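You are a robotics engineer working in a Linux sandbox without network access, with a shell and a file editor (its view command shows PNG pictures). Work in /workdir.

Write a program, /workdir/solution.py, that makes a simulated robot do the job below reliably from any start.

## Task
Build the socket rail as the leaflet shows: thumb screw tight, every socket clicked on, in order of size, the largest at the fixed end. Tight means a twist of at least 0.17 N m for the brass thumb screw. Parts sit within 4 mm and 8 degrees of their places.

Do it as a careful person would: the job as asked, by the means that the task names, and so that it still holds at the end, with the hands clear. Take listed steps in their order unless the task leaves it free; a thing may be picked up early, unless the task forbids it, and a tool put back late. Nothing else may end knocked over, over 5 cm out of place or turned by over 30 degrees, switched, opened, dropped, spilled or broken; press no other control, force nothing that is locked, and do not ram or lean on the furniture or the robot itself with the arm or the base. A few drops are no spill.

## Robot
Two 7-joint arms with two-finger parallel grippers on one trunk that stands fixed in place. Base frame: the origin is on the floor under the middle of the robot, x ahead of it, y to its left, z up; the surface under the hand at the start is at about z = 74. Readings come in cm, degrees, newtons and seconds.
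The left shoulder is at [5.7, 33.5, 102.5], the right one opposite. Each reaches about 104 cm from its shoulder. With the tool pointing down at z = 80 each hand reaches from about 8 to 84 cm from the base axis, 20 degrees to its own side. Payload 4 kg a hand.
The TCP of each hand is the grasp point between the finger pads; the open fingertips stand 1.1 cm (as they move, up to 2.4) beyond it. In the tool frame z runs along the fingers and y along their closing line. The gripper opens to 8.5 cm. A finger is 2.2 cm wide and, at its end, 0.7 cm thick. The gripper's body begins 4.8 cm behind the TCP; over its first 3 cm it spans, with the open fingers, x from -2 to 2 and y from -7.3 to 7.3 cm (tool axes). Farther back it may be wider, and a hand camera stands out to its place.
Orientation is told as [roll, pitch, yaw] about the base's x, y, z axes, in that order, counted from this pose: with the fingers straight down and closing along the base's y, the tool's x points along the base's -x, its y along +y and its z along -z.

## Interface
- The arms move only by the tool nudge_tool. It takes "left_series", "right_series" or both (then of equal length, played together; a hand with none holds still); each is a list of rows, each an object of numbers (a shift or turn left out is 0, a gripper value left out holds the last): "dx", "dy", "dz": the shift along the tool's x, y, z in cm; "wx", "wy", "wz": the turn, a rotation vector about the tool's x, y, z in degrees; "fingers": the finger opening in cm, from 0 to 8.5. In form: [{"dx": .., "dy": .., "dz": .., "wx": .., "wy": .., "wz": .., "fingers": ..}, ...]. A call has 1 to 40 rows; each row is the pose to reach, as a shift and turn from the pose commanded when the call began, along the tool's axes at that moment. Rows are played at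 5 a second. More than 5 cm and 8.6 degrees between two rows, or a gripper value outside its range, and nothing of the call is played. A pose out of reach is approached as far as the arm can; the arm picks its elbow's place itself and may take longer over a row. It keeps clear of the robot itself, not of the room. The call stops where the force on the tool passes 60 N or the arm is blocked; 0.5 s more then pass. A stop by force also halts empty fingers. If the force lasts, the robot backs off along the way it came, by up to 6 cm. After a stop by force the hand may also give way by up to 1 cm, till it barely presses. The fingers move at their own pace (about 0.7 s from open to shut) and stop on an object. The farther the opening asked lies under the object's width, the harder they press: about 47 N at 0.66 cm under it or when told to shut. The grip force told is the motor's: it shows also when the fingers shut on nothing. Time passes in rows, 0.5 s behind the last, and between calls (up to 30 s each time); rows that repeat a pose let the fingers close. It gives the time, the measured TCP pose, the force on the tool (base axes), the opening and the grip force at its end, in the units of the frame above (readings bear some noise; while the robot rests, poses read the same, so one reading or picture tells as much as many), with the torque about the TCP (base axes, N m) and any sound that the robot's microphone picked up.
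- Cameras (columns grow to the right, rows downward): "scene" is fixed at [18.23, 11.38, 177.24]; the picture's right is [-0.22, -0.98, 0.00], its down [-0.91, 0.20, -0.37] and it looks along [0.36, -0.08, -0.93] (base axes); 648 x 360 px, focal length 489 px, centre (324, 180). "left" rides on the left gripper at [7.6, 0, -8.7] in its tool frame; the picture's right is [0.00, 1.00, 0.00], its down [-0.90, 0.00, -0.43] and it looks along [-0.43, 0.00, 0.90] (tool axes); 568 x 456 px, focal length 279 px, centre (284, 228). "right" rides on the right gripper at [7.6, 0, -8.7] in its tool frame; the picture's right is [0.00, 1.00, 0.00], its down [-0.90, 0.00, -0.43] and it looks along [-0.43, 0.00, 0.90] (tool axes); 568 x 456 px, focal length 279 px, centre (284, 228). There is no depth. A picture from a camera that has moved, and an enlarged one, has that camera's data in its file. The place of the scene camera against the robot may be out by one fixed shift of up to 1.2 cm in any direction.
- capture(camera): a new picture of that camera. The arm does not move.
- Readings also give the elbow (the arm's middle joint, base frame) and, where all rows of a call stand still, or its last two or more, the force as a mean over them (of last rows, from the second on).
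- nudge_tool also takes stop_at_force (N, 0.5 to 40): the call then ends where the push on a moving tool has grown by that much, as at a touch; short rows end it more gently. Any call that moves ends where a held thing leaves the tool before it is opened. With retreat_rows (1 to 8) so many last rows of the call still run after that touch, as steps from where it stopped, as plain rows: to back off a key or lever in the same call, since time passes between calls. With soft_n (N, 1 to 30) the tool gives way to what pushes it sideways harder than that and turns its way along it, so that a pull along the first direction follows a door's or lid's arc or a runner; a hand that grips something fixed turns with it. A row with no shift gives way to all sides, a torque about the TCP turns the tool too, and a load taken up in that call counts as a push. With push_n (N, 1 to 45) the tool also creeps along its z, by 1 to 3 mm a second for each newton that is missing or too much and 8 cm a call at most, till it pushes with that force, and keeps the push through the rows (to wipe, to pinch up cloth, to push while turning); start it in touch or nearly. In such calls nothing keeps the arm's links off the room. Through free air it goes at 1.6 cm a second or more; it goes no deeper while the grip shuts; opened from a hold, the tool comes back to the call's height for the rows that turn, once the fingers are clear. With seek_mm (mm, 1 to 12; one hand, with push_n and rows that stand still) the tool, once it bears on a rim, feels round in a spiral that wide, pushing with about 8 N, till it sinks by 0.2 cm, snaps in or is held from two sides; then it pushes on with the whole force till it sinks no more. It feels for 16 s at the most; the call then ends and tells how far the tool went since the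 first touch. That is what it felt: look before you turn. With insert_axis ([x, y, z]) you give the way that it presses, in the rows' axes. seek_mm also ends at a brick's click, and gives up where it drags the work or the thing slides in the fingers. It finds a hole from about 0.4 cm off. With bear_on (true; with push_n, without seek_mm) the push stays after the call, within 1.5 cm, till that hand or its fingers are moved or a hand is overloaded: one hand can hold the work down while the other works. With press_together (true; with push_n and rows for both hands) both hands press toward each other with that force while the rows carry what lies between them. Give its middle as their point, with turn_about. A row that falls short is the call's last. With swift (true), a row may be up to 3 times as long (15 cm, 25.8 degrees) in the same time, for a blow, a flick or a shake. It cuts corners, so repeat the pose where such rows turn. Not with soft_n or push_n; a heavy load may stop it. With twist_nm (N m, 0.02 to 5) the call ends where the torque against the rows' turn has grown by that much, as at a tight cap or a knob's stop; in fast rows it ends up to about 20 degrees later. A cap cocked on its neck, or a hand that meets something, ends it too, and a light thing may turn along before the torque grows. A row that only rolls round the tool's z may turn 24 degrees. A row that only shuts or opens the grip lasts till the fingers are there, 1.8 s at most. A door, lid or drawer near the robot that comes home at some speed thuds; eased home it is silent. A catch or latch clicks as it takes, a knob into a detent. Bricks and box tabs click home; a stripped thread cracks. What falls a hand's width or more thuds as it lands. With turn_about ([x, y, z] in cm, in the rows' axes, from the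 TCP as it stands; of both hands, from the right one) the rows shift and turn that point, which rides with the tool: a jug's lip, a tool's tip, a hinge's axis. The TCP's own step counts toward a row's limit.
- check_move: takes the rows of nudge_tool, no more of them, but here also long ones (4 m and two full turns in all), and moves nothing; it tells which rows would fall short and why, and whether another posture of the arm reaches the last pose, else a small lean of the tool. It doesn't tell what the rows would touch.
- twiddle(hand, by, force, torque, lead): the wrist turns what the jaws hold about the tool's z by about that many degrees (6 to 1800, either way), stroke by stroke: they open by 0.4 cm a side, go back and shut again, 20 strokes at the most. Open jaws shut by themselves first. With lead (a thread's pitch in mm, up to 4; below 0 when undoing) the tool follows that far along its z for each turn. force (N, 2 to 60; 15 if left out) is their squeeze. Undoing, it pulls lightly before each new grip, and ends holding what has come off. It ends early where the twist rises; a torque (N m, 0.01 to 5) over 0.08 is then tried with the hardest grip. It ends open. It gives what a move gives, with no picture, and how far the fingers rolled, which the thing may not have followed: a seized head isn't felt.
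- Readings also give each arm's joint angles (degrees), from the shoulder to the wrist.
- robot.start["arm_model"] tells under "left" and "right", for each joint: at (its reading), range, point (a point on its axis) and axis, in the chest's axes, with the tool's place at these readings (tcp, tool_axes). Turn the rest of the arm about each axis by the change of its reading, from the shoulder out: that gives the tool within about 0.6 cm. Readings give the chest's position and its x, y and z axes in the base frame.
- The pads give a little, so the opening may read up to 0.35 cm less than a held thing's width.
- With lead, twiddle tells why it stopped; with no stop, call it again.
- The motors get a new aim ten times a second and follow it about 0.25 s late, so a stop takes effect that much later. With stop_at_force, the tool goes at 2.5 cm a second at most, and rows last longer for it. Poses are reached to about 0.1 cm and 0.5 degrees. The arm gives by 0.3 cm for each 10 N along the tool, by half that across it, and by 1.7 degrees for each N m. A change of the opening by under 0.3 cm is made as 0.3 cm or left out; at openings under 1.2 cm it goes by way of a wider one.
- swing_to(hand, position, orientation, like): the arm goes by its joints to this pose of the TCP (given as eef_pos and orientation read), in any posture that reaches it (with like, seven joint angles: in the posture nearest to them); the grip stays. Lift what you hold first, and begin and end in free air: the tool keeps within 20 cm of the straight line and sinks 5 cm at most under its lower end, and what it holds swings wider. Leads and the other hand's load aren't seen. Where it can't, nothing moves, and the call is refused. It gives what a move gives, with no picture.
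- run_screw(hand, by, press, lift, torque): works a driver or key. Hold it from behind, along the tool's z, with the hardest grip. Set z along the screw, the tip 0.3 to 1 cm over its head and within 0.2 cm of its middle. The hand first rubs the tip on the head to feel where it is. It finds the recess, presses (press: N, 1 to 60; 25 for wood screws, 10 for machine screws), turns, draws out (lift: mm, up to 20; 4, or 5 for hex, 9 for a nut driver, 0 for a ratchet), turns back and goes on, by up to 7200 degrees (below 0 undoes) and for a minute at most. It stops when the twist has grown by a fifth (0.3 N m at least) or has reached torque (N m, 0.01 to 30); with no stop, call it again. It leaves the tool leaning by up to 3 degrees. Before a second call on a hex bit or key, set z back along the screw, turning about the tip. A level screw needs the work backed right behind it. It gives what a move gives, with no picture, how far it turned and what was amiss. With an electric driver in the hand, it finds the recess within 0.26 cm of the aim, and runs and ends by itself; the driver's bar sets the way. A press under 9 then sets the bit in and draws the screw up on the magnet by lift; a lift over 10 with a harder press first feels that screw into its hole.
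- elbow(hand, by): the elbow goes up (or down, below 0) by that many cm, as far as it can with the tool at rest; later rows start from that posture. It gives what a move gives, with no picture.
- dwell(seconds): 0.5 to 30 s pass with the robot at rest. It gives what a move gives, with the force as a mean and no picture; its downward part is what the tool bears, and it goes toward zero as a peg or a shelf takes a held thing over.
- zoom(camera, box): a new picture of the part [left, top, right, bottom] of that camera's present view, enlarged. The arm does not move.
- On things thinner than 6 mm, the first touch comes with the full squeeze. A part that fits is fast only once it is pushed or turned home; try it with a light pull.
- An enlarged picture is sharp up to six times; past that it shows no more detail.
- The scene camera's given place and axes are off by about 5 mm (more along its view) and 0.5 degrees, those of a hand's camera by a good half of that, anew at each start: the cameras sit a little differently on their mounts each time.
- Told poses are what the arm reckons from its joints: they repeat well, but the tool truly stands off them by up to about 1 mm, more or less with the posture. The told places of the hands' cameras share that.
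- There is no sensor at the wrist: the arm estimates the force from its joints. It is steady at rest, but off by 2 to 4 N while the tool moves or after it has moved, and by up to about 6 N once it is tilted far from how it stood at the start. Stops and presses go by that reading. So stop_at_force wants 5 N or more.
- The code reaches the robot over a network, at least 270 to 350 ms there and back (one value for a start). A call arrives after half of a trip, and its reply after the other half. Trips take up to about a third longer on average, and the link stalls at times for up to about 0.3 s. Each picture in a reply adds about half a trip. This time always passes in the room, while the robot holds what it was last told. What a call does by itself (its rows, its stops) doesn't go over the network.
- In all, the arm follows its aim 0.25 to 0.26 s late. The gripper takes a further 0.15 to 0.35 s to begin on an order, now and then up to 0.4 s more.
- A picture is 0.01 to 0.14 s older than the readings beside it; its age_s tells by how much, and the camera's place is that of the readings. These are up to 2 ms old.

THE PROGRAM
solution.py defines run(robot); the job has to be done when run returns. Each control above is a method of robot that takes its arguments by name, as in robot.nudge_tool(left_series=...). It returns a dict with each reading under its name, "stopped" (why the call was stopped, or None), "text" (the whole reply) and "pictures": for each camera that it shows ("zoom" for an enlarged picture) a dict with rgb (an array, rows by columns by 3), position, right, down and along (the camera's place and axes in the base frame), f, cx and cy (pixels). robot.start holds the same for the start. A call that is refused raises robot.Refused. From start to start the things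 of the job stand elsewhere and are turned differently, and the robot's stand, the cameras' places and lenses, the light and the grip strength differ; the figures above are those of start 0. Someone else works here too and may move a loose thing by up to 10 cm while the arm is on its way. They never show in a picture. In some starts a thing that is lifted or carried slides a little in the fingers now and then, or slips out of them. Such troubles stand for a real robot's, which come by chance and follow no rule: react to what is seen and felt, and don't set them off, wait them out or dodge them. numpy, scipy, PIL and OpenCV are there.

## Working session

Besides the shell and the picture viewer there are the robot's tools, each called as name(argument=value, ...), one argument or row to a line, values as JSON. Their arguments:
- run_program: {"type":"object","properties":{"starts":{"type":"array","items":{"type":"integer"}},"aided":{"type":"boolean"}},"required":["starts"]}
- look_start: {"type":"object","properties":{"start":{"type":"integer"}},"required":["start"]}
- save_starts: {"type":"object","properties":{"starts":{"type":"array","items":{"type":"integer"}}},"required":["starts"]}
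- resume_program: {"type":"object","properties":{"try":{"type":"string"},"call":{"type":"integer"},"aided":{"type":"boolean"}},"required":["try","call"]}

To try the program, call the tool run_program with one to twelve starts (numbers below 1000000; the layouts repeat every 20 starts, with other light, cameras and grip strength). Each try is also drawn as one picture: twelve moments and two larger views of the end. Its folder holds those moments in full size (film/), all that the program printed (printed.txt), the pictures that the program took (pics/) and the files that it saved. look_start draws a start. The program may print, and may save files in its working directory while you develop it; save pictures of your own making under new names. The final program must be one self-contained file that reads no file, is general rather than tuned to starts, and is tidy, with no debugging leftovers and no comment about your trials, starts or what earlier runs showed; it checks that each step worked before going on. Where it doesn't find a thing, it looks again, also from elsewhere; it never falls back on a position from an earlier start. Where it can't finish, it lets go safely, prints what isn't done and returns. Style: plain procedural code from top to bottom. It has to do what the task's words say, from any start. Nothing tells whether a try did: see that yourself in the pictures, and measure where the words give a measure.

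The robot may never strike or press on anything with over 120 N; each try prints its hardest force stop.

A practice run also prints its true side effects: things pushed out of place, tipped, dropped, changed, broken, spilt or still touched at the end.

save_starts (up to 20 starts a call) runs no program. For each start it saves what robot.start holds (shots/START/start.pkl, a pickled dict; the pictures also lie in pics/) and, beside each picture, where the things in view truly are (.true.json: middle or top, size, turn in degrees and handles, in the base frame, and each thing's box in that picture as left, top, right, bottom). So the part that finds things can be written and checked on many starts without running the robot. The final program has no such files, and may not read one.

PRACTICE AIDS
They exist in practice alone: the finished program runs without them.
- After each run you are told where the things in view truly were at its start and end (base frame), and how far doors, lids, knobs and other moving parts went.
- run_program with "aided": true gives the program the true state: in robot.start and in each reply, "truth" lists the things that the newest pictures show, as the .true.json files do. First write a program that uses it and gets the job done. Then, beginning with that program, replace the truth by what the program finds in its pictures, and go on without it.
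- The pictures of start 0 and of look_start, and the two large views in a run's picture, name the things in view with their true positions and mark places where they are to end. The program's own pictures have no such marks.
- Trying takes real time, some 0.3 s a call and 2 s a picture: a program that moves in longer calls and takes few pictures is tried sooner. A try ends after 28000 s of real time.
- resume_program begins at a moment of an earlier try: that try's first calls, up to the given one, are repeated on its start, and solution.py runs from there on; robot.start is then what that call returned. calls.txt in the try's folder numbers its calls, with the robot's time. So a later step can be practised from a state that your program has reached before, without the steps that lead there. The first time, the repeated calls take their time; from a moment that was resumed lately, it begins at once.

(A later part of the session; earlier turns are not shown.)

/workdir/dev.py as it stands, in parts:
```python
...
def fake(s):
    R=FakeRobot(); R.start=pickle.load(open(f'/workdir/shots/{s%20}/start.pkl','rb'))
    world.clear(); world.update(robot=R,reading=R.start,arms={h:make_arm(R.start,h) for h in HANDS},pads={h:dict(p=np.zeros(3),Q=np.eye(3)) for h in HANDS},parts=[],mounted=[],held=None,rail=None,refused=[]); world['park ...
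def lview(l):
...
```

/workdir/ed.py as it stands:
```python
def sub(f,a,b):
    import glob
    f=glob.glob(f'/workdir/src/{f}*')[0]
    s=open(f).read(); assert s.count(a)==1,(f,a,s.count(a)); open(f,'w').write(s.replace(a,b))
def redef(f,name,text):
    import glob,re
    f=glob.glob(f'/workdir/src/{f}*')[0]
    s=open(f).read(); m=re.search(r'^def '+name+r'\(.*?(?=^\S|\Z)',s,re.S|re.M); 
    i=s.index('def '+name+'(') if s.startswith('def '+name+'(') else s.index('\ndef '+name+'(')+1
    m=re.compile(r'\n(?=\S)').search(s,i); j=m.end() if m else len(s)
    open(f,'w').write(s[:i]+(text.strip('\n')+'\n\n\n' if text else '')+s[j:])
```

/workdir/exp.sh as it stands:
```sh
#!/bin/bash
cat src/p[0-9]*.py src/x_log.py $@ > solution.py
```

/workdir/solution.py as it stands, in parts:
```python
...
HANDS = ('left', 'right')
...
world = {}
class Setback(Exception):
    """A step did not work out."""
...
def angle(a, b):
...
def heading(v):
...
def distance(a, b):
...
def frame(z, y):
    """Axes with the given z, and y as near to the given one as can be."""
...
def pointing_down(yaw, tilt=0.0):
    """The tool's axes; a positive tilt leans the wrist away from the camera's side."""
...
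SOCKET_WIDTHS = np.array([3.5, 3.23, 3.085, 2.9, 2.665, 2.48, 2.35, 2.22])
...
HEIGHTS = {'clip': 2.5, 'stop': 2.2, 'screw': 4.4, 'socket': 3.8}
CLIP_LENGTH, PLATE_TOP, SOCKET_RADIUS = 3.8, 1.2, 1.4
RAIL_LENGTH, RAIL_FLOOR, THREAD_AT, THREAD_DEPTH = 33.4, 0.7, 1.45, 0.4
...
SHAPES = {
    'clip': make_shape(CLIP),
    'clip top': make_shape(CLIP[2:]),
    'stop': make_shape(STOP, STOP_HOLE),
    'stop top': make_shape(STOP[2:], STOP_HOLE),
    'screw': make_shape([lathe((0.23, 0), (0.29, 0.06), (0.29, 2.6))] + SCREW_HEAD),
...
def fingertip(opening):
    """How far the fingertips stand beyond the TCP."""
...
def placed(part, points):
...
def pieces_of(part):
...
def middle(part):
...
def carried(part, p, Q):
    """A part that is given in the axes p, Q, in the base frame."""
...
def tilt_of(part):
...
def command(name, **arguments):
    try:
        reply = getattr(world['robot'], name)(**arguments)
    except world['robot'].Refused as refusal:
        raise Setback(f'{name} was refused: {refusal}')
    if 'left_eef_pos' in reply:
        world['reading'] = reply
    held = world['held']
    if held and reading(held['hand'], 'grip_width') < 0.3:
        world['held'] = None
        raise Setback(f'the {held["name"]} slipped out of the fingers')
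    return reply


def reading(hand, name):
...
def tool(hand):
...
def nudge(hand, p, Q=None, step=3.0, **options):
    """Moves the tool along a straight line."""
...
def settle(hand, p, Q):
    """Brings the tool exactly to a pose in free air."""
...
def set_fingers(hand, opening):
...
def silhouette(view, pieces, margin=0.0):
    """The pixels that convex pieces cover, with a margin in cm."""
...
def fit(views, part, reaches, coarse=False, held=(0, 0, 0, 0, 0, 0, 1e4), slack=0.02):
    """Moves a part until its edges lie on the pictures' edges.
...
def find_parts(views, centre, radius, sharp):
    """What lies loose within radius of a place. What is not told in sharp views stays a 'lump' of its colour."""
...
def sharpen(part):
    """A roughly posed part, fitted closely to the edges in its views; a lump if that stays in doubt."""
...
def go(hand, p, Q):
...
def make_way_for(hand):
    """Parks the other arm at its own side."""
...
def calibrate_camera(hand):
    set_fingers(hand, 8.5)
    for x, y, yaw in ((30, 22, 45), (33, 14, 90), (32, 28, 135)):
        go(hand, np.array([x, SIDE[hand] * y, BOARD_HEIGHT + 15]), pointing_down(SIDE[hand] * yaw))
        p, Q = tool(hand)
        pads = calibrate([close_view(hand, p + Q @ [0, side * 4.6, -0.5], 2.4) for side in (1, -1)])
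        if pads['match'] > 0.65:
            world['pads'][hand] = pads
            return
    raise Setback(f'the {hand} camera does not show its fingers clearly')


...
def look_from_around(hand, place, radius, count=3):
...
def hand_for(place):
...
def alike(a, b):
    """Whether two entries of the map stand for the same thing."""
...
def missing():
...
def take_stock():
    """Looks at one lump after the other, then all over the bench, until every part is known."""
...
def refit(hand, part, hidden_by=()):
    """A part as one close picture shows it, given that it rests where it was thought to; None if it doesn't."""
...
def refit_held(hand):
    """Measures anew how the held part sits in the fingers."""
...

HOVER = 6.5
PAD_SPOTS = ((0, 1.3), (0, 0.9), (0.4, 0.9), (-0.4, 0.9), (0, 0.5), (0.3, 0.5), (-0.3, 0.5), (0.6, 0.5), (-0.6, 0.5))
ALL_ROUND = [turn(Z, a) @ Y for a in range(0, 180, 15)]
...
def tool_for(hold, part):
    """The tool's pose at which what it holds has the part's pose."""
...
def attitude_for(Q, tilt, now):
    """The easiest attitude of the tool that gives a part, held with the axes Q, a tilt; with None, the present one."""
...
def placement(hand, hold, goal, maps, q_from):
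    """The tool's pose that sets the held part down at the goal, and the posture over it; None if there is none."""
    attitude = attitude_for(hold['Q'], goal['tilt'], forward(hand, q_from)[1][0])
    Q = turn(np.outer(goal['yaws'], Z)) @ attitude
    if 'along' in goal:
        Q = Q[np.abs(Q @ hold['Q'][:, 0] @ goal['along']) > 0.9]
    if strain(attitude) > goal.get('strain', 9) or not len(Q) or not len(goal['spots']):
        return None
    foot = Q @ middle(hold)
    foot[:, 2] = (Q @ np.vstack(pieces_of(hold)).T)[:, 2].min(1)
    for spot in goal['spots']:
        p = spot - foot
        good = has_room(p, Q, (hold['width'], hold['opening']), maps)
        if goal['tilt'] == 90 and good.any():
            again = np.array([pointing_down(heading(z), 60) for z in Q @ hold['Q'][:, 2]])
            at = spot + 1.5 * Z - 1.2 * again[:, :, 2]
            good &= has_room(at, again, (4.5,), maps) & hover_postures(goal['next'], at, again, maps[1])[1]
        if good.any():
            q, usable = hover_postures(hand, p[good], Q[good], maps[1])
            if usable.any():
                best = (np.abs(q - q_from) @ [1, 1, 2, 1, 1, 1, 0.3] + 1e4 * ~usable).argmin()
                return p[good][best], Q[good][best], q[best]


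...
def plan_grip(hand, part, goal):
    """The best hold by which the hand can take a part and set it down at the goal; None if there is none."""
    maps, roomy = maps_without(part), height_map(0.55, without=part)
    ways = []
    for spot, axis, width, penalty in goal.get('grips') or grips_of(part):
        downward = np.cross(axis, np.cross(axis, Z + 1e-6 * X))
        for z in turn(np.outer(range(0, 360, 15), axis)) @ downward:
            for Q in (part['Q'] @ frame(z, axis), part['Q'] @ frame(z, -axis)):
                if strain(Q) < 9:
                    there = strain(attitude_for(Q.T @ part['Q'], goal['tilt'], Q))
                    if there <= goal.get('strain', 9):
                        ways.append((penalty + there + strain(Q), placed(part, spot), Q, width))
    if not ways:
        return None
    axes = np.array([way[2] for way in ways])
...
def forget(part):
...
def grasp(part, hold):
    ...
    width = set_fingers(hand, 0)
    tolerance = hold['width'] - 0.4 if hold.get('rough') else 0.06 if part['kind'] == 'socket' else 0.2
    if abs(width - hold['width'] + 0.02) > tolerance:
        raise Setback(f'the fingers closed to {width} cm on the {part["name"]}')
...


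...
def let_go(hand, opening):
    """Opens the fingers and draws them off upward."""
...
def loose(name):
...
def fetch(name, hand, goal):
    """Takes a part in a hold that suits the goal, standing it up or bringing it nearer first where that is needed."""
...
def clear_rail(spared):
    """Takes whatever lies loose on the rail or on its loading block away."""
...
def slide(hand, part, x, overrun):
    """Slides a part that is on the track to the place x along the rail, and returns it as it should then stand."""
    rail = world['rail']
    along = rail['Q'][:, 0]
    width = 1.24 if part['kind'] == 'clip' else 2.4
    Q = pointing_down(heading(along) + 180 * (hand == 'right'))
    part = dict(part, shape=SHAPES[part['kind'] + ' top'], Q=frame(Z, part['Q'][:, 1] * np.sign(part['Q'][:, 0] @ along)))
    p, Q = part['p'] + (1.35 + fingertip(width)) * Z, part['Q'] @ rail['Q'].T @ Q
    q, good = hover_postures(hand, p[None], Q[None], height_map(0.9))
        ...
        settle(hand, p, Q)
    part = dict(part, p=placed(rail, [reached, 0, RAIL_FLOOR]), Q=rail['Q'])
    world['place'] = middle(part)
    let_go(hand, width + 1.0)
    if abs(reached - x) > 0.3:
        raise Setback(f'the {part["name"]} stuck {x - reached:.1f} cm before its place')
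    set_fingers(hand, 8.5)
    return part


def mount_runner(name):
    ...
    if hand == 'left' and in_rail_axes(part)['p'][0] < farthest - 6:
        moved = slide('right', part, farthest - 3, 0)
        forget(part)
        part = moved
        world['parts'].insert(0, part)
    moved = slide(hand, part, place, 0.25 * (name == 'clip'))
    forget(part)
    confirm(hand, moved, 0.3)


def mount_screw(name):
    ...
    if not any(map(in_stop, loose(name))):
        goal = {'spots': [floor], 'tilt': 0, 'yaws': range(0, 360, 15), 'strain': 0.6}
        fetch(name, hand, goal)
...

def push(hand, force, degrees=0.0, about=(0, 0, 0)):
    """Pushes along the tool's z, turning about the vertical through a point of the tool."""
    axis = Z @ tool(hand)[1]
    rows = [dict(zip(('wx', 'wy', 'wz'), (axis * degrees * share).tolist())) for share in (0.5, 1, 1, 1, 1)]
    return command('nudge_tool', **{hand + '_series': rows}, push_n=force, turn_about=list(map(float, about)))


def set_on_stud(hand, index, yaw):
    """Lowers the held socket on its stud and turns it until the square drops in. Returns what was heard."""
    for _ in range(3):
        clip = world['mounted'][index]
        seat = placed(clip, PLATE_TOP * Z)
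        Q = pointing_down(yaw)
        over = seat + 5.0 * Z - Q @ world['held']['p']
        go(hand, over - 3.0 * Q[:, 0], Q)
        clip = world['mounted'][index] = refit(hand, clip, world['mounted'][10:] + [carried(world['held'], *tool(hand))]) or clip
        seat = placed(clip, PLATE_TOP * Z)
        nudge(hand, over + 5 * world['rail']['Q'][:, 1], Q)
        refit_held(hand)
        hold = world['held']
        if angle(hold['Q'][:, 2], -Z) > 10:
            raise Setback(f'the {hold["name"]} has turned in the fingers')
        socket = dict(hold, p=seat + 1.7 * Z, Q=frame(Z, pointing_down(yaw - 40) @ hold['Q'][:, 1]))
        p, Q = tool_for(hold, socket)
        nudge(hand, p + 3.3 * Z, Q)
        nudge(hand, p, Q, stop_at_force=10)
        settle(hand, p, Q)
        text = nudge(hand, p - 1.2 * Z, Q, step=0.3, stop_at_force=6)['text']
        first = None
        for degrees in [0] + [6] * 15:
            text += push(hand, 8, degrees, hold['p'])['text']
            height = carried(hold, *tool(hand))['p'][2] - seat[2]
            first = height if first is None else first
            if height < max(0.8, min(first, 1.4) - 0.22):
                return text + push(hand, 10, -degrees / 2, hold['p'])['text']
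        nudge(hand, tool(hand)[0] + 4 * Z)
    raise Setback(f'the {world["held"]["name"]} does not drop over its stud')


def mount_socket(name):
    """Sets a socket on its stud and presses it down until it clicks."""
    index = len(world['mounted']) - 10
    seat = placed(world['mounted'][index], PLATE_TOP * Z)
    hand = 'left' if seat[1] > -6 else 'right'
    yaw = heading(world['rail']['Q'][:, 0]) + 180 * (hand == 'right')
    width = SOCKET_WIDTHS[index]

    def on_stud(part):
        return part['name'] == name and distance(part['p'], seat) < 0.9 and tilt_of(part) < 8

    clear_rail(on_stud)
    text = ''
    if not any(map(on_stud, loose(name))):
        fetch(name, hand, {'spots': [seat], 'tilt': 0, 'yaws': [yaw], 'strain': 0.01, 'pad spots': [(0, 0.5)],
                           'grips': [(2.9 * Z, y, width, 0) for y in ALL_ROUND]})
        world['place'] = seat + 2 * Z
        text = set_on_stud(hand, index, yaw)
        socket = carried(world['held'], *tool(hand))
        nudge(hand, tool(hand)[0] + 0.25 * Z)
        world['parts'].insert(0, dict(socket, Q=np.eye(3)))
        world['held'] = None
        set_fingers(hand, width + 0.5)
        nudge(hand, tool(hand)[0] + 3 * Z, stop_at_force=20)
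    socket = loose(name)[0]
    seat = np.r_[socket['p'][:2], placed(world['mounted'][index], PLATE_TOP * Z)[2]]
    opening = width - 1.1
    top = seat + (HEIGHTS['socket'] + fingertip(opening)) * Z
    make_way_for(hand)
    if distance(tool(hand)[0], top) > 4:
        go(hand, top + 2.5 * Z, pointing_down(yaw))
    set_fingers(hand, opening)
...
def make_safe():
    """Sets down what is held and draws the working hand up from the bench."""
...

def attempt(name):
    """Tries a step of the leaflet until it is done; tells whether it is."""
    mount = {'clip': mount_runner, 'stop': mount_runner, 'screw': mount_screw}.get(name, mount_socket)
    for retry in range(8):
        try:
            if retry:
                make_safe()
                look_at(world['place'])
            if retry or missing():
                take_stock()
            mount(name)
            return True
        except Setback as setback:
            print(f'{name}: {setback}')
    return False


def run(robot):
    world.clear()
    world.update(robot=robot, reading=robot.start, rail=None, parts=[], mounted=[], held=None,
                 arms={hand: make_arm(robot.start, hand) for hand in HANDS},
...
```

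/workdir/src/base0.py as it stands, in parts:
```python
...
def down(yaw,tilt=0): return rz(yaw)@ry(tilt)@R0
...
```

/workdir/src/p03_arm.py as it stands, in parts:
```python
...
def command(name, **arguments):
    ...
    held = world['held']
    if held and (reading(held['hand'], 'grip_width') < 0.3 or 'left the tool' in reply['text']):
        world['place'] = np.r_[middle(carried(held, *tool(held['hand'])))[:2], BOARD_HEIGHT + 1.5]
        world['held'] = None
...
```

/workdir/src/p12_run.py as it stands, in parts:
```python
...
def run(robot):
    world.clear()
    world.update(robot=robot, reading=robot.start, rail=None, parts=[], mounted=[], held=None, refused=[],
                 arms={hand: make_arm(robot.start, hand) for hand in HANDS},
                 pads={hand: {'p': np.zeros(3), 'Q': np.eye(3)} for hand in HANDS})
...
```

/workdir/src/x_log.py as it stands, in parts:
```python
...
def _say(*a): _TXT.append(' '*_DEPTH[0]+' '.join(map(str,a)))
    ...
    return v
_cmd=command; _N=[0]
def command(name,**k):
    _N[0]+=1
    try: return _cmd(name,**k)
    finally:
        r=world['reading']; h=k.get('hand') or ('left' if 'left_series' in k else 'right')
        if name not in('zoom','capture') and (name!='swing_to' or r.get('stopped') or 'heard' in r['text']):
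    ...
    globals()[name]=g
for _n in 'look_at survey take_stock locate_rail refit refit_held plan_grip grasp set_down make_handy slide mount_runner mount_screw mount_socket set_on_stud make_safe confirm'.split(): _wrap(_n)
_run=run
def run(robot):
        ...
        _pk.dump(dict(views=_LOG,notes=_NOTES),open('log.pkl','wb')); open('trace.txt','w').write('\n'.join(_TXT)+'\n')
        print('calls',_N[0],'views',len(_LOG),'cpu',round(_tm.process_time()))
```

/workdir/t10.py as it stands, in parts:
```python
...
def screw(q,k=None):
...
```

View /workdir/o.png

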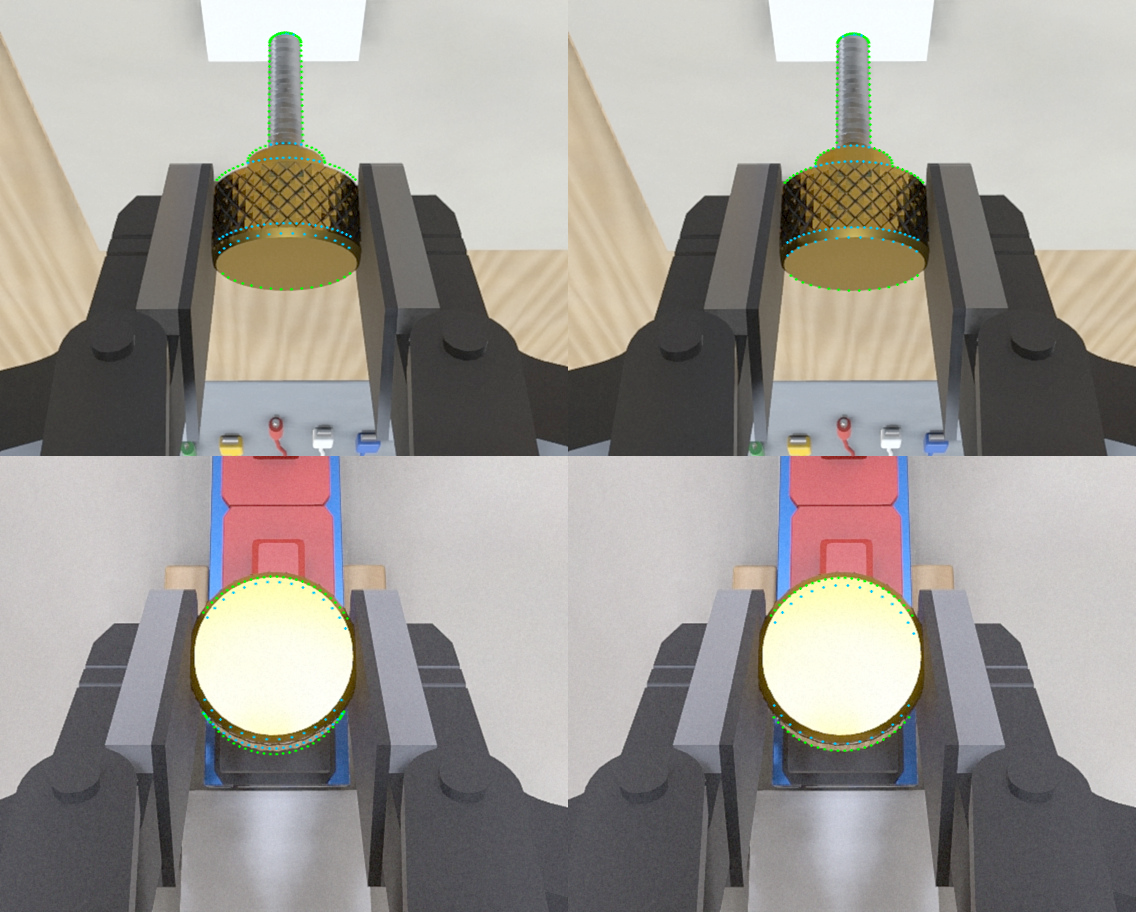

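```bash
cd /workdir && cat > e_fix4.py <<'E'
from ed import *
redef('p09','strain','''
def strain(Q, leans=LEANS):
    """How awkward the tool's attitude is near the bench."""
    lean, slope = np.degrees(np.arctan2(Q[2, 0], -Q[2, 2])), np.degrees(np.arcsin(np.clip(Q[2, 1], -1, 1)))
    if not leans[0] < lean < leans[1] or abs(slope) > 42:
        return np.inf
    return (lean / (60 if lean > 0 else 40)) ** 2 + (slope / 20) ** 2
''')
sub('p09',"HOVER = 6.5\n","HOVER, LEANS = 6.5, (-47, 68)\n")
sub('p09',"if strain(attitude) > goal.get('strain', 9) or","if strain(attitude, goal.get('leans', LEANS)) > 9 or")
sub('p09','''there = strain(attitude_for(Q.T @ part['Q'], goal['tilt'], Q))
                    if there <= goal.get('strain', 9):''','''there = strain(attitude_for(Q.T @ part['Q'], goal['tilt'], Q), goal.get('leans', LEANS))
                    if there < 9:''')
sub('p11',"'yaws': range(0, 360, 15), 'strain': 0.6}","'yaws': range(0, 360, 15), 'leans': (-47, 5)}")

redef('p08','look_at','''
def still_there(part, views):
    """Whether the views show a part's edges where the map has it."""
    in_front = [[piece for other in world['mounted'] for piece in pieces_of(other)
                 if distance(middle(other), view['eye']) < distance(middle(part), view['eye'])] for view in views]
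    views = [dict(view, clear=view['clear'] * ~silhouette(view, pieces, 0.1)) for view, pieces in zip(views, in_front)]
    seen = fit(views, dict(part, colour=None), NARROWING[2:], held=(0.01, 0.01, 0.01, 1e3, 1e3, 1e3, 1e4), slack=0.01)
    return seen['match'] > 0.55


def look_at(place):
    """Brings the map up to date around a place."""
    views = look_from_around(hand_for(place), place, 8)
    found = [part if part['kind'] == 'lump' else sharpen(part) for part in find_parts(views, place, 7, True)]
    found = [part for part in found if distance(middle(part)[:2], place[:2]) < (4.5 if part['kind'] == 'lump' else 6)]
    kept = []
    for old in world['parts']:
        if not any(alike(old, new) and 'lump' != new['kind'] for new in found):
            if distance(middle(old)[:2], place[:2]) > 4.5 or (old['kind'] != 'lump' and still_there(old, views)):
                kept.append(old)
    world['parts'] = [new for new in found if not any(alike(old, new) for old in kept)] + kept
''')
sub('p10',"tolerance = hold['width'] - 0.4 if hold.get('rough') else 0.06 if part['kind'] == 'socket' else 0.2\n    if abs(width - hold['width'] + 0.02) > tolerance:",
"tolerance = hold['width'] - 0.4 if hold.get('rough') else 0.07 if part['kind'] == 'socket' else 0.2\n    if abs(width - hold['width'] + 0.04 * max(0, hold['width'] - 2.6)) > tolerance:")

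redef('p11','confirm','''
def confirm(hand, part, p):
    """Enters a loose part as mounted if it shows at the place p."""
    set_fingers(hand, 8.5)
    seen = refit(hand, dict(part, p=p))
    if not seen or distance(seen['p'], p) > 0.3:
        raise Setback(f'the {part["name"]} does not show at its place')
    forget(part)
    world['mounted'].append(seen)
''')
sub('p11','''    """Slides a part that is on the track to the place x along the rail, and returns it as it should then stand."""
    rail = world['rail']
''','''    """Slides a part that is on the track to the place x along the rail."""
    rail = world['rail']
''')
sub('p11',"    part = dict(part, shape=SHAPES[part['kind'] + ' top'], Q=frame(Z, part['Q'][:, 1] * np.sign(part['Q'][:, 0] @ along)))\n",
"    part.update(shape=SHAPES[part['kind'] + ' top'], Q=frame(Z, part['Q'][:, 1] * np.sign(part['Q'][:, 0] @ along)))\n")
sub('p11',"    part = dict(part, p=placed(rail, [reached, 0, RAIL_FLOOR]), Q=rail['Q'])\n","    part.update(p=placed(rail, [reached, 0, RAIL_FLOOR]), Q=rail['Q'])\n")
sub('p11','''before its place')
    set_fingers(hand, 8.5)
    return part
''','''before its place')
''')
sub('p11','''        moved = slide('right', part, farthest - 3, 0)
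        forget(part)
        part = moved
        world['parts'].insert(0, part)
    moved = slide(hand, part, place, 0.25 * (name == 'clip'))
    forget(part)
    confirm(hand, moved, 0.3)
''','''        slide('right', part, farthest - 3, 0)
    slide(hand, part, place, 0.25 * (name == 'clip'))
    confirm(hand, part, part['p'])
''')
sub('p11','''    set_fingers(hand, 8.5)
    forget(screw)
    confirm(hand, dict(screw, p=floor - THREAD_DEPTH * Z, Q=np.eye(3)), 0.3)
''','''    screw.update(p=floor - THREAD_DEPTH * Z, Q=np.eye(3))
    confirm(hand, screw, screw['p'])
''')
redef('p11','push','''
def push(hand, force, degrees=0.0, about=(0, 0, 0)):
    """Pushes along the tool's z, turning about the vertical through a point of the tool. Notes a click."""
    axis = Z @ tool(hand)[1]
    rows = [dict(zip(('wx', 'wy', 'wz'), (axis * degrees * share).tolist())) for share in (0.5, 1, 1, 1, 1)]
    command('nudge_tool', **{hand + '_series': rows}, push_n=force, turn_about=list(map(float, about)))


def press(hand, home):
    """Pushes harder and harder till the socket clicks. The tool is to end at the height home."""
    for force in (20, 30, 38, 45):
        if not world['clicked'] and tool(hand)[0][2] > home - 0.6:
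            push(hand, force)
    world['clicked'] &= tool(hand)[0][2] < home + 0.35
    nudge(hand, tool(hand)[0] + 0.03 * max(0, reading(hand, 'ft_force')[2]) * Z)
''')
sub('p11',"Pushes along the tool's z, turning about the vertical through a point of the tool. Notes a click.","Pushes along the tool's z, turning about the vertical through a point of the tool.")
sub('p03','''    held = world['held']
    if held and''','''    world['clicked'] |= 'snap' in reply['text']
    held = world['held']
    if held and''')
redef('p11','set_on_stud','''
def set_on_stud(hand, index, yaw):
    """Lowers the held socket on its stud, turns it until the square drops in, and presses it down."""
    for _ in range(3):
        clip = world['mounted'][index]
        Q = pointing_down(yaw)
        over = placed(clip, (PLATE_TOP + 5) * Z) - Q @ world['held']['p']
        go(hand, over - 3.0 * Q[:, 0], Q)
        clip = world['mounted'][index] = refit(hand, clip, world['mounted'][10:] + [carried(world['held'], *tool(hand))]) or clip
        seat = placed(clip, PLATE_TOP * Z)
        nudge(hand, over + 5 * world['rail']['Q'][:, 1], Q)
        refit_held(hand)
        hold = world['held']
        if angle(hold['Q'][:, 2], -Z) > 12:
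            raise Setback(f'the {hold["name"]} has turned in the fingers')
        socket = dict(hold, p=seat + 1.7 * Z, Q=frame(Z, pointing_down(yaw - 40) @ hold['Q'][:, 1]))
        p, Q = tool_for(hold, socket)
        nudge(hand, p + 3.3 * Z, Q)
        nudge(hand, p, Q, stop_at_force=10)
        settle(hand, p, Q)
        world['clicked'] = False
        nudge(hand, p - 1.2 * Z, Q, step=0.3, stop_at_force=6)
        first = None
        for degrees in [0] + [6] * 16:
            push(hand, 8, degrees, hold['p'])
            height = tool(hand)[0][2] - p[2] + 1.7
            first = height if first is None else first
            if height < max(0.8, min(first, 1.5) - 0.22):
                push(hand, 10, -degrees / 2, hold['p'])
                return press(hand, p[2] - 1.7)
        nudge(hand, tool(hand)[0] + 4 * Z)
    raise Setback(f'the {world["held"]["name"]} does not drop over its stud')


def press_rim(hand, socket, seat, yaw):
    """Presses a socket that stands on its stud down with the fingertips."""
    opening = 2 * SOCKET_RADIUS * socket['wide'] - 0.9
    top, Q = seat + (HEIGHTS['socket'] + fingertip(opening)) * Z, pointing_down(yaw)
    make_way_for(hand)
    go(hand, top + 3 * Z, Q)
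    set_fingers(hand, opening)
    nudge(hand, top + 1.5 * Z, Q, stop_at_force=10)
    settle(hand, top + 1.5 * Z, Q)
    nudge(hand, top, Q, step=0.3, stop_at_force=8)
    press(hand, top[2])
    nudge(hand, top + 6 * Z, Q)
''')
redef('p11','mount_socket','''
def mount_socket(name):
    """Sets a socket on its stud and presses it down until it clicks."""
    index = len(world['mounted']) - 10
    seat = placed(world['mounted'][index], PLATE_TOP * Z)
    hand = 'left' if seat[1] > -6 else 'right'
    yaw = heading(world['rail']['Q'][:, 0]) + 180 * (hand == 'right')
    width = SOCKET_WIDTHS[index]

    def on_stud(part):
        return part['name'] == name and distance(part['p'], seat) < 0.9 and tilt_of(part) < 8

    clear_rail(on_stud)
    if not any(map(on_stud, loose(name))):
        fetch(name, hand, {'spots': [seat], 'tilt': 0, 'yaws': [yaw], 'leans': (-5, 5), 'pad spots': [(0, 0.5)],
                           'grips': [(2.9 * Z, y, width, 0) for y in ALL_ROUND]})
        world['place'] = seat + 2 * Z
        set_on_stud(hand, index, yaw)
        socket = carried(world['held'], *tool(hand))
        world['parts'].insert(0, dict(socket, p=np.r_[socket['p'][:2], seat[2]], Q=np.eye(3)))
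        let_go(hand, width + 0.6)
    socket = loose(name)[0]
    seat = np.r_[socket['p'][:2], seat[2]]
    if not world['clicked']:
        press_rim(hand, socket, seat, yaw)
    if not world['clicked']:
        raise Setback(f'the {name} did not click home')
    if distance(tool(hand)[0], seat) > 15:
        go(hand, seat + 11 * Z, pointing_down(yaw))
    confirm(hand, socket, seat)
''')
redef('p12','attempt','''
def attempt(name):
    """Tries a step of the leaflet until it is done or keeps failing; tells whether it is done."""
    mount = {'clip': mount_runner, 'stop': mount_runner, 'screw': mount_screw}.get(name, mount_socket)
    world.update(refused=[], clicked=False)
    setbacks = []
    while len(setbacks) < 12 and max(Counter(setbacks).values(), default=0) < 5:
        try:
            if setbacks:
                make_safe()
                look_at(world['place'])
            if setbacks or missing()[name]:
                take_stock()
            mount(name)
            return True
        except Setback as setback:
            setbacks.append(str(setback))
            print(f'{name}: {setback}')
    return False
''')
sub('p12',"refused=[],\n","refused=[], clicked=False,\n")
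E
python3 e_fix4.py
python3 - <<'E'
import re
s=open('/workdir/src/x_log.py').read()
s=s.replace('''    _N[0]+=1
    try: return _cmd(name,**k)
    finally:
''','''    _N[0]+=1; t0=_tm.time(); s0=world['reading']['time']
    try: return _cmd(name,**k)
    except Setback as e:
        _say(f'#{_N[0]} SETBACK',e,{a:np.round(b,1) for a,b in k.items() if a in('position','like')},*[reading(h,'joint angles') for h in HANDS]); raise
    finally:
        key=name+('+push' if 'push_n' in k else ''); _WALL[key]=_WALL.get(key,0)+np.array([1,_tm.time()-t0,world['reading']['time']-s0])
''').replace("_cmd=command;","_WALL={}; _cmd=command;").replace("round(_tm.process_time()))","round(_tm.process_time()),{k:v.round().tolist() for k,v in _WALL.items()})")
s=s.replace("make_safe confirm'","make_safe confirm press_rim'")
open('/workdir/src/x_log.py','w').write(s)
E
sed -i 's/rail=None,refused=\[\]/rail=None,refused=[],clicked=False/' dev.py; ./exp.sh; python3 -m pyflakes solution.py 2>/dev/null | head; python3 -c "import solution"; cat t18.py | head -30
```

```text
# dry planning on the parts found in runs 012
exec(open('dev.py').read())
def park():
    for h in HANDS:
        world['parked'][h]=postures(h,np.array([[27.,SIDE[h]*36,102]]),pointing_down(SIDE[h]*135)[None])[0][0]
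for run in sys.argv[1:]:
    f=f'runs/{run}/parts.pkl'
    D,s=loadlog(run)
    if not os.path.exists(f):
        for n in D['notes']:
            if n[0]!='look': continue
            V=[getview(D,i) for i in n[2]]
            look_from_around=lambda *a: V
            look_at(n[1])
        pickle.dump(world['parts'],open(f,'wb'))
    world['parts']=[p for p in pickle.load(open(f,'rb')) if p['kind']!='lump']; park(); print(run,missing())
    rail=world['rail']; along=rail['Q'][:,0]
    for p in sorted(world['parts'],key=lambda p:p['name']):
        t=time.time(); out=None
        if p['kind']=='socket': goals=[('direct',{'spots':[placed(rail,[25,0,1.9])],'tilt':0,'yaws':[90],'strain':.01,'pad spots':[(0,.5)],'grips':[(2.9*Z,y,2.8*p['wide'],0) for y in ALL_ROUND]})]+[(t_,free_ground('left',p,t_)) for t_ in (0,90,None)]; hs=['left','right']
        elif p['kind']=='screw': goals=[('direct',{'spots':[placed(rail,[1.45,0,.7])],'tilt':0,'yaws':range(0,360,15)}),(90,free_ground('right',p,90))]; hs=['right','left']
        else: goals=[('direct',{'spots':[placed(rail,[-3.1,0,.7])],'tilt':0,'along':along,'yaws':heading(along)+np.arange(0,360,90)})]+[(t_,free_ground('right',p,t_)) for t_ in (0,15,30,90,None)]; hs=['right','left']
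        for g,goal in goals:
            for h in hs[:1 if g=='direct' else 2]:
                hold=plan_grip(h,p,goal)
                if hold: break
            if hold: break
        if hold:
            P,Q=tool_for(hold,p); pl=placement(h,hold,goal,maps_without(p),hold['posture'])
            out=f"{g} {h} w{hold['width']:.2f} o{hold['opening']-hold['width']:.1f} c{hold['cost']:.1f} lean {np.degrees(np.arctan2(Q[2,0],-Q[2,2])):.0f} slope {np.degrees(np.arcsin(Q[2,1])):.0f} -> {pl[0][:2].round()} {np.degrees(np.arctan2(pl[1][2,0],-pl[1][2,2])):.0f}"
```

```bash
cd /workdir && cat > e_fix5.py <<'E'
from ed import *
sub('p03','''    if held and (reading(held['hand'], 'grip_width') < 0.3 or 'left the tool' in reply['text']):
''','''    if held and name != 'dwell' and 'left the tool' in reply['text']:
        command('dwell', seconds=1)
    if held and reading(held['hand'], 'grip_width') < 0.3:
''')
sub('p11',"    world['clicked'] &= tool(hand)[0][2] < home + 0.35\n","")
sub('p11','''            if height < max(0.8, min(first, 1.5) - 0.22):
                push(hand, 10, -degrees / 2, hold['p'])
                return press(hand, p[2] - 1.7)
''','''            if height < max(0.8, min(first, 1.9) - 0.22):
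                socket = carried(hold, *tool(hand))
                world['parts'].insert(0, dict(socket, p=np.r_[socket['p'][:2], seat[2]], Q=np.eye(3)))
                world['held'] = None
                push(hand, 10, -degrees / 2, hold['p'])
                press(hand, p[2] - 1.7)
                return let_go(hand, hold['width'] + 0.6)
''')
sub('p11','''    make_way_for(hand)
    go(hand, top + 3 * Z, Q)
    set_fingers(hand, opening)
    nudge(hand, top + 1.5 * Z, Q, stop_at_force=10)
''','''    set_fingers(hand, opening)
    nudge(hand, top + 1.5 * Z, Q, stop_at_force=10)
''')
sub('p11','''        socket = carried(world['held'], *tool(hand))
        world['parts'].insert(0, dict(socket, p=np.r_[socket['p'][:2], seat[2]], Q=np.eye(3)))
        let_go(hand, width + 0.6)
    socket = loose(name)[0]
''','''    else:
        make_way_for(hand)
        go(hand, seat + 11 * Z, pointing_down(yaw))
    socket = loose(name)[0]
''')
sub('p11','''    if distance(tool(hand)[0], seat) > 15:
        go(hand, seat + 11 * Z, pointing_down(yaw))
''','')
sub('p12',"if setbacks or missing()[name]:","if setbacks or all(part['name'] != name for part in world['parts']):")
E
python3 e_fix5.py; sed -i "s/'strain':.01/'leans':(-5,5)/; s/'yaws':range(0,360,15)}),(90/'yaws':range(0,360,15),'leans':(-47,5)}),(90/" t18.py; ./exp.sh; python3 t18.py 012_start19 012_start11 2>&1 | cut -c1-150; sed -n '/^def set_on_stud/,$p' src/p11_mount.py
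```

```text
012_start19 Counter()
  clip      [ 74. -35.] t31 direct right w1.24 o1.3 c0.7 lean 28 slope 14 -> [ 54. -15.] -0 0.2s
  clip      [ 61. -28.] t0 direct right w1.24 o1.3 c-0.3 lean -0 slope 0 -> [ 54. -15.] -0 0.1s
  clip      [ 68. -24.] t0 direct right w1.24 o1.3 c-0.1 lean 0 slope 0 -> [ 54. -15.] 0 0.1s
  clip      [ 81. -23.] t124 None right w3.53 o0.6 c5.3 lean -25 slope 0 -> [ 67. -40.] -25 0.8s
  clip      [ 60. -14.] t0 direct right w1.24 o1.3 c-0.2 lean -0 slope 0 -> [ 54. -15.] -0 0.1s
  clip      [69. -2.] t0 direct right w1.24 o1.3 c-0.2 lean -0 slope 0 -> [ 54. -15.] -0 0.1s
  clip      [59.  5.] t0 direct right w1.24 o1.3 c-0.2 lean 0 slope 0 -> [ 54. -15.] 0 0.1s
  clip      [64. 12.] t0 direct right w1.24 o1.3 c0.7 lean 15 slope 0 -> [ 54. -15.] 15 0.1s
  screw     [ 53. -32.] t90 90 right w4.40 o1.3 c2.6 lean -0 slope -0 -> [ 54. -38.] 0 0.3s
  socket 10 [73. 25.] t90 0 left w2.22 o1.3 c1.5 lean -30 slope 0 -> [53. 30.] 60 0.2s
  socket 13 [60. 11.] t90 0 left w2.35 o1.3 c1.5 lean -30 slope -0 -> [41. 12.] 60 0.2s
  socket 15 [73. 18.] t90 90 left w2.48 o1.3 c0.1 lean 0 slope 0 -> [60. 43.] 0 0.4s
  socket 17 [61. 36.] t90 0 left w2.67 o1.3 c1.3 lean -30 slope -0 -> [59. 35.] 60 0.2s
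  socket 19 [62. 20.] t0 direct left w2.90 o1.3 c-0.3 lean -0 slope -0 -> [54. 13.] -0 0.1s
  socket 21 [67. 40.] t70 0 left w3.08 o1.3 c0.4 lean 55 slope 0 -> [67. 43.] -15 0.2s
  socket 22 [71. 12.] t0 direct left w3.23 o1.3 c-0.3 lean -0 slope -0 -> [54. 13.] -0 0.1s
  socket 24 [60. 28.] t0 direct left w3.50 o1.3 c-0.3 lean -0 slope 0 -> [54. 13.] -0 0.1s
  stop      [ 55. -23.] t0 direct right w2.40 o1.3 c-0.2 lean 0 slope 0 -> [ 54. -15.] 0 0.2s
012_start11 Counter()
  clip      [ 74. -31.] t0 direct right w1.24 o1.3 c0.1 lean 0 slope 0 -> [ 54. -10.] 0 0.1s
  clip      [ 79. -22.] t31 direct right w1.24 o1.3 c2.1 lean 20 slope -19 -> [ 53. -10.] 45 0.1s
  clip      [ 68. -21.] t0 direct right w1.24 o1.3 c-0.3 lean 0 slope 0 -> [ 54. -10.] 0 0.1s
  clip      [ 58. -19.] t0 direct right w1.24 o1.3 c-0.2 lean 0 slope 0 -> [ 54. -10.] 0 0.1s
  clip      [ 71. -15.] t0 direct right w1.24 o1.3 c-0.2 lean -0 slope 0 -> [ 54. -10.] -0 0.1s
  clip      [64. -8.] t0 direct right w1.24 o1.3 c-0.2 lean -0 slope 0 -> [ 54. -10.] -0 0.1s
  clip      [75. -6.] t0 direct right w1.24 o1.3 c0.7 lean 30 slope 0 -> [ 54. -10.] 30 0.1s
  clip      [74.  8.] t0 direct right w1.24 o1.3 c0.9 lean 30 slope 0 -> [ 55. -10.] 30 0.1s
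  screw     [ 43. -21.] t90 direct right w2.44 o1.3 c3.8 lean 45 slope -15 -> [53. -5.] -45 0.2s
  socket 10 [67. 34.] t90 0 left w2.22 o1.3 c2.0 lean -30 slope -0 -> [53. 36.] 60 0.2s
  socket 13 [61. 20.] t90 0 left w2.35 o1.3 c1.3 lean -30 slope 0 -> [60. 18.] 60 0.1s
  socket 15 [72. 23.] t91 0 left w2.48 o1.3 c1.5 lean 46 slope 0 -> [60. 12.] -45 0.2s
  socket 17 [61. 45.] t110 90 left w2.67 o1.3 c0.1 lean -6 slope 14 -> [60. 48.] 15 0.3s
  socket 19 [62. 25.] t0 direct left w2.90 o1.3 c-0.3 lean -0 slope -0 -> [54. 18.] -0 0.1s
  socket 21 [69. 42.] t91 90 left w3.08 o1.3 c-0.6 lean -1 slope -0 -> [48. 48.] -0 0.4s
  socket 22 [67. 15.] t0 direct left w3.23 o1.3 c-0.3 lean -0 slope -0 -> [54. 18.] -0 0.1s
  socket 24 [60. 36.] t0 direct left w3.50 o1.3 c-0.3 lean -0 slope 0 -> [54. 18.] -0 0.1s
  stop      [ 55. -29.] t0 direct right w2.40 o1.3 c-0.2 lean -0 slope 0 -> [ 54. -10.] -0 0.1s
def set_on_stud(hand, index, yaw):
    """Lowers the held socket on its stud, turns it until the square drops in, and presses it down."""
    for _ in range(3):
        clip = world['mounted'][index]
        Q = pointing_down(yaw)
        over = placed(clip, (PLATE_TOP + 5) * Z) - Q @ world['held']['p']
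        go(hand, over - 3.0 * Q[:, 0], Q)
        clip = world['mounted'][index] = refit(hand, clip, world['mounted'][10:] + [carried(world['held'], *tool(hand))]) or clip
        seat = placed(clip, PLATE_TOP * Z)
        nudge(hand, over + 5 * world['rail']['Q'][:, 1], Q)
        refit_held(hand)
        hold = world['held']
        if angle(hold['Q'][:, 2], -Z) > 12:
            raise Setback(f'the {hold["name"]} has turned in the fingers')
        socket = dict(hold, p=seat + 1.7 * Z, Q=frame(Z, pointing_down(yaw - 40) @ hold['Q'][:, 1]))
        p, Q = tool_for(hold, socket)
        nudge(hand, p + 3.3 * Z, Q)
        nudge(hand, p, Q, stop_at_force=10)
        settle(hand, p, Q)
        world['clicked'] = False
        nudge(hand, p - 1.2 * Z, Q, step=0.3, stop_at_force=6)
        first = None
        for degrees in [0] + [6] * 16:
            push(hand, 8, degrees, hold['p'])
            height = tool(hand)[0][2] - p[2] + 1.7
            first = height if first is None else first
            if height < max(0.8, min(first, 1.9) - 0.22):
                socket = carried(hold, *tool(hand))
                world['parts'].insert(0, dict(socket, p=np.r_[socket['p'][:2], seat[2]], Q=np.eye(3)))
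                world['held'] = None
                push(hand, 10, -degrees / 2, hold['p'])
                press(hand, p[2] - 1.7)
                return let_go(hand, hold['width'] + 0.6)
        nudge(hand, tool(hand)[0] + 4 * Z)
    raise Setback(f'the {world["held"]["name"]} does not drop over its stud')


def press_rim(hand, socket, seat, yaw):
    """Presses a socket that stands on its stud down with the fingertips."""
    opening = 2 * SOCKET_RADIUS * socket['wide'] - 0.9
    top, Q = seat + (HEIGHTS['socket'] + fingertip(opening)) * Z, pointing_down(yaw)
    set_fingers(hand, opening)
    nudge(hand, top + 1.5 * Z, Q, stop_at_force=10)
    settle(hand, top + 1.5 * Z, Q)
    nudge(hand, top, Q, step=0.3, stop_at_force=8)
    press(hand, top[2])
    nudge(hand, top + 6 * Z, Q)


def mount_socket(name):
    """Sets a socket on its stud and presses it down until it clicks."""
    index = len(world['mounted']) - 10
    seat = placed(world['mounted'][index], PLATE_TOP * Z)
    hand = 'left' if seat[1] > -6 else 'right'
    yaw = heading(world['rail']['Q'][:, 0]) + 180 * (hand == 'right')
    width = SOCKET_WIDTHS[index]

    def on_stud(part):
        return part['name'] == name and distance(part['p'], seat) < 0.9 and tilt_of(part) < 8

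    clear_rail(on_stud)
    if not any(map(on_stud, loose(name))):
        fetch(name, hand, {'spots': [seat], 'tilt': 0, 'yaws': [yaw], 'leans': (-5, 5), 'pad spots': [(0, 0.5)],
                           'grips': [(2.9 * Z, y, width, 0) for y in ALL_ROUND]})
        world['place'] = seat + 2 * Z
        set_on_stud(hand, index, yaw)
    else:
        make_way_for(hand)
        go(hand, seat + 11 * Z, pointing_down(yaw))
    socket = loose(name)[0]
    seat = np.r_[socket['p'][:2], seat[2]]
    if not world['clicked']:
        press_rim(hand, socket, seat, yaw)
    if not world['clicked']:
        raise Setback(f'the {name} did not click home')
    confirm(hand, socket, seat)
```

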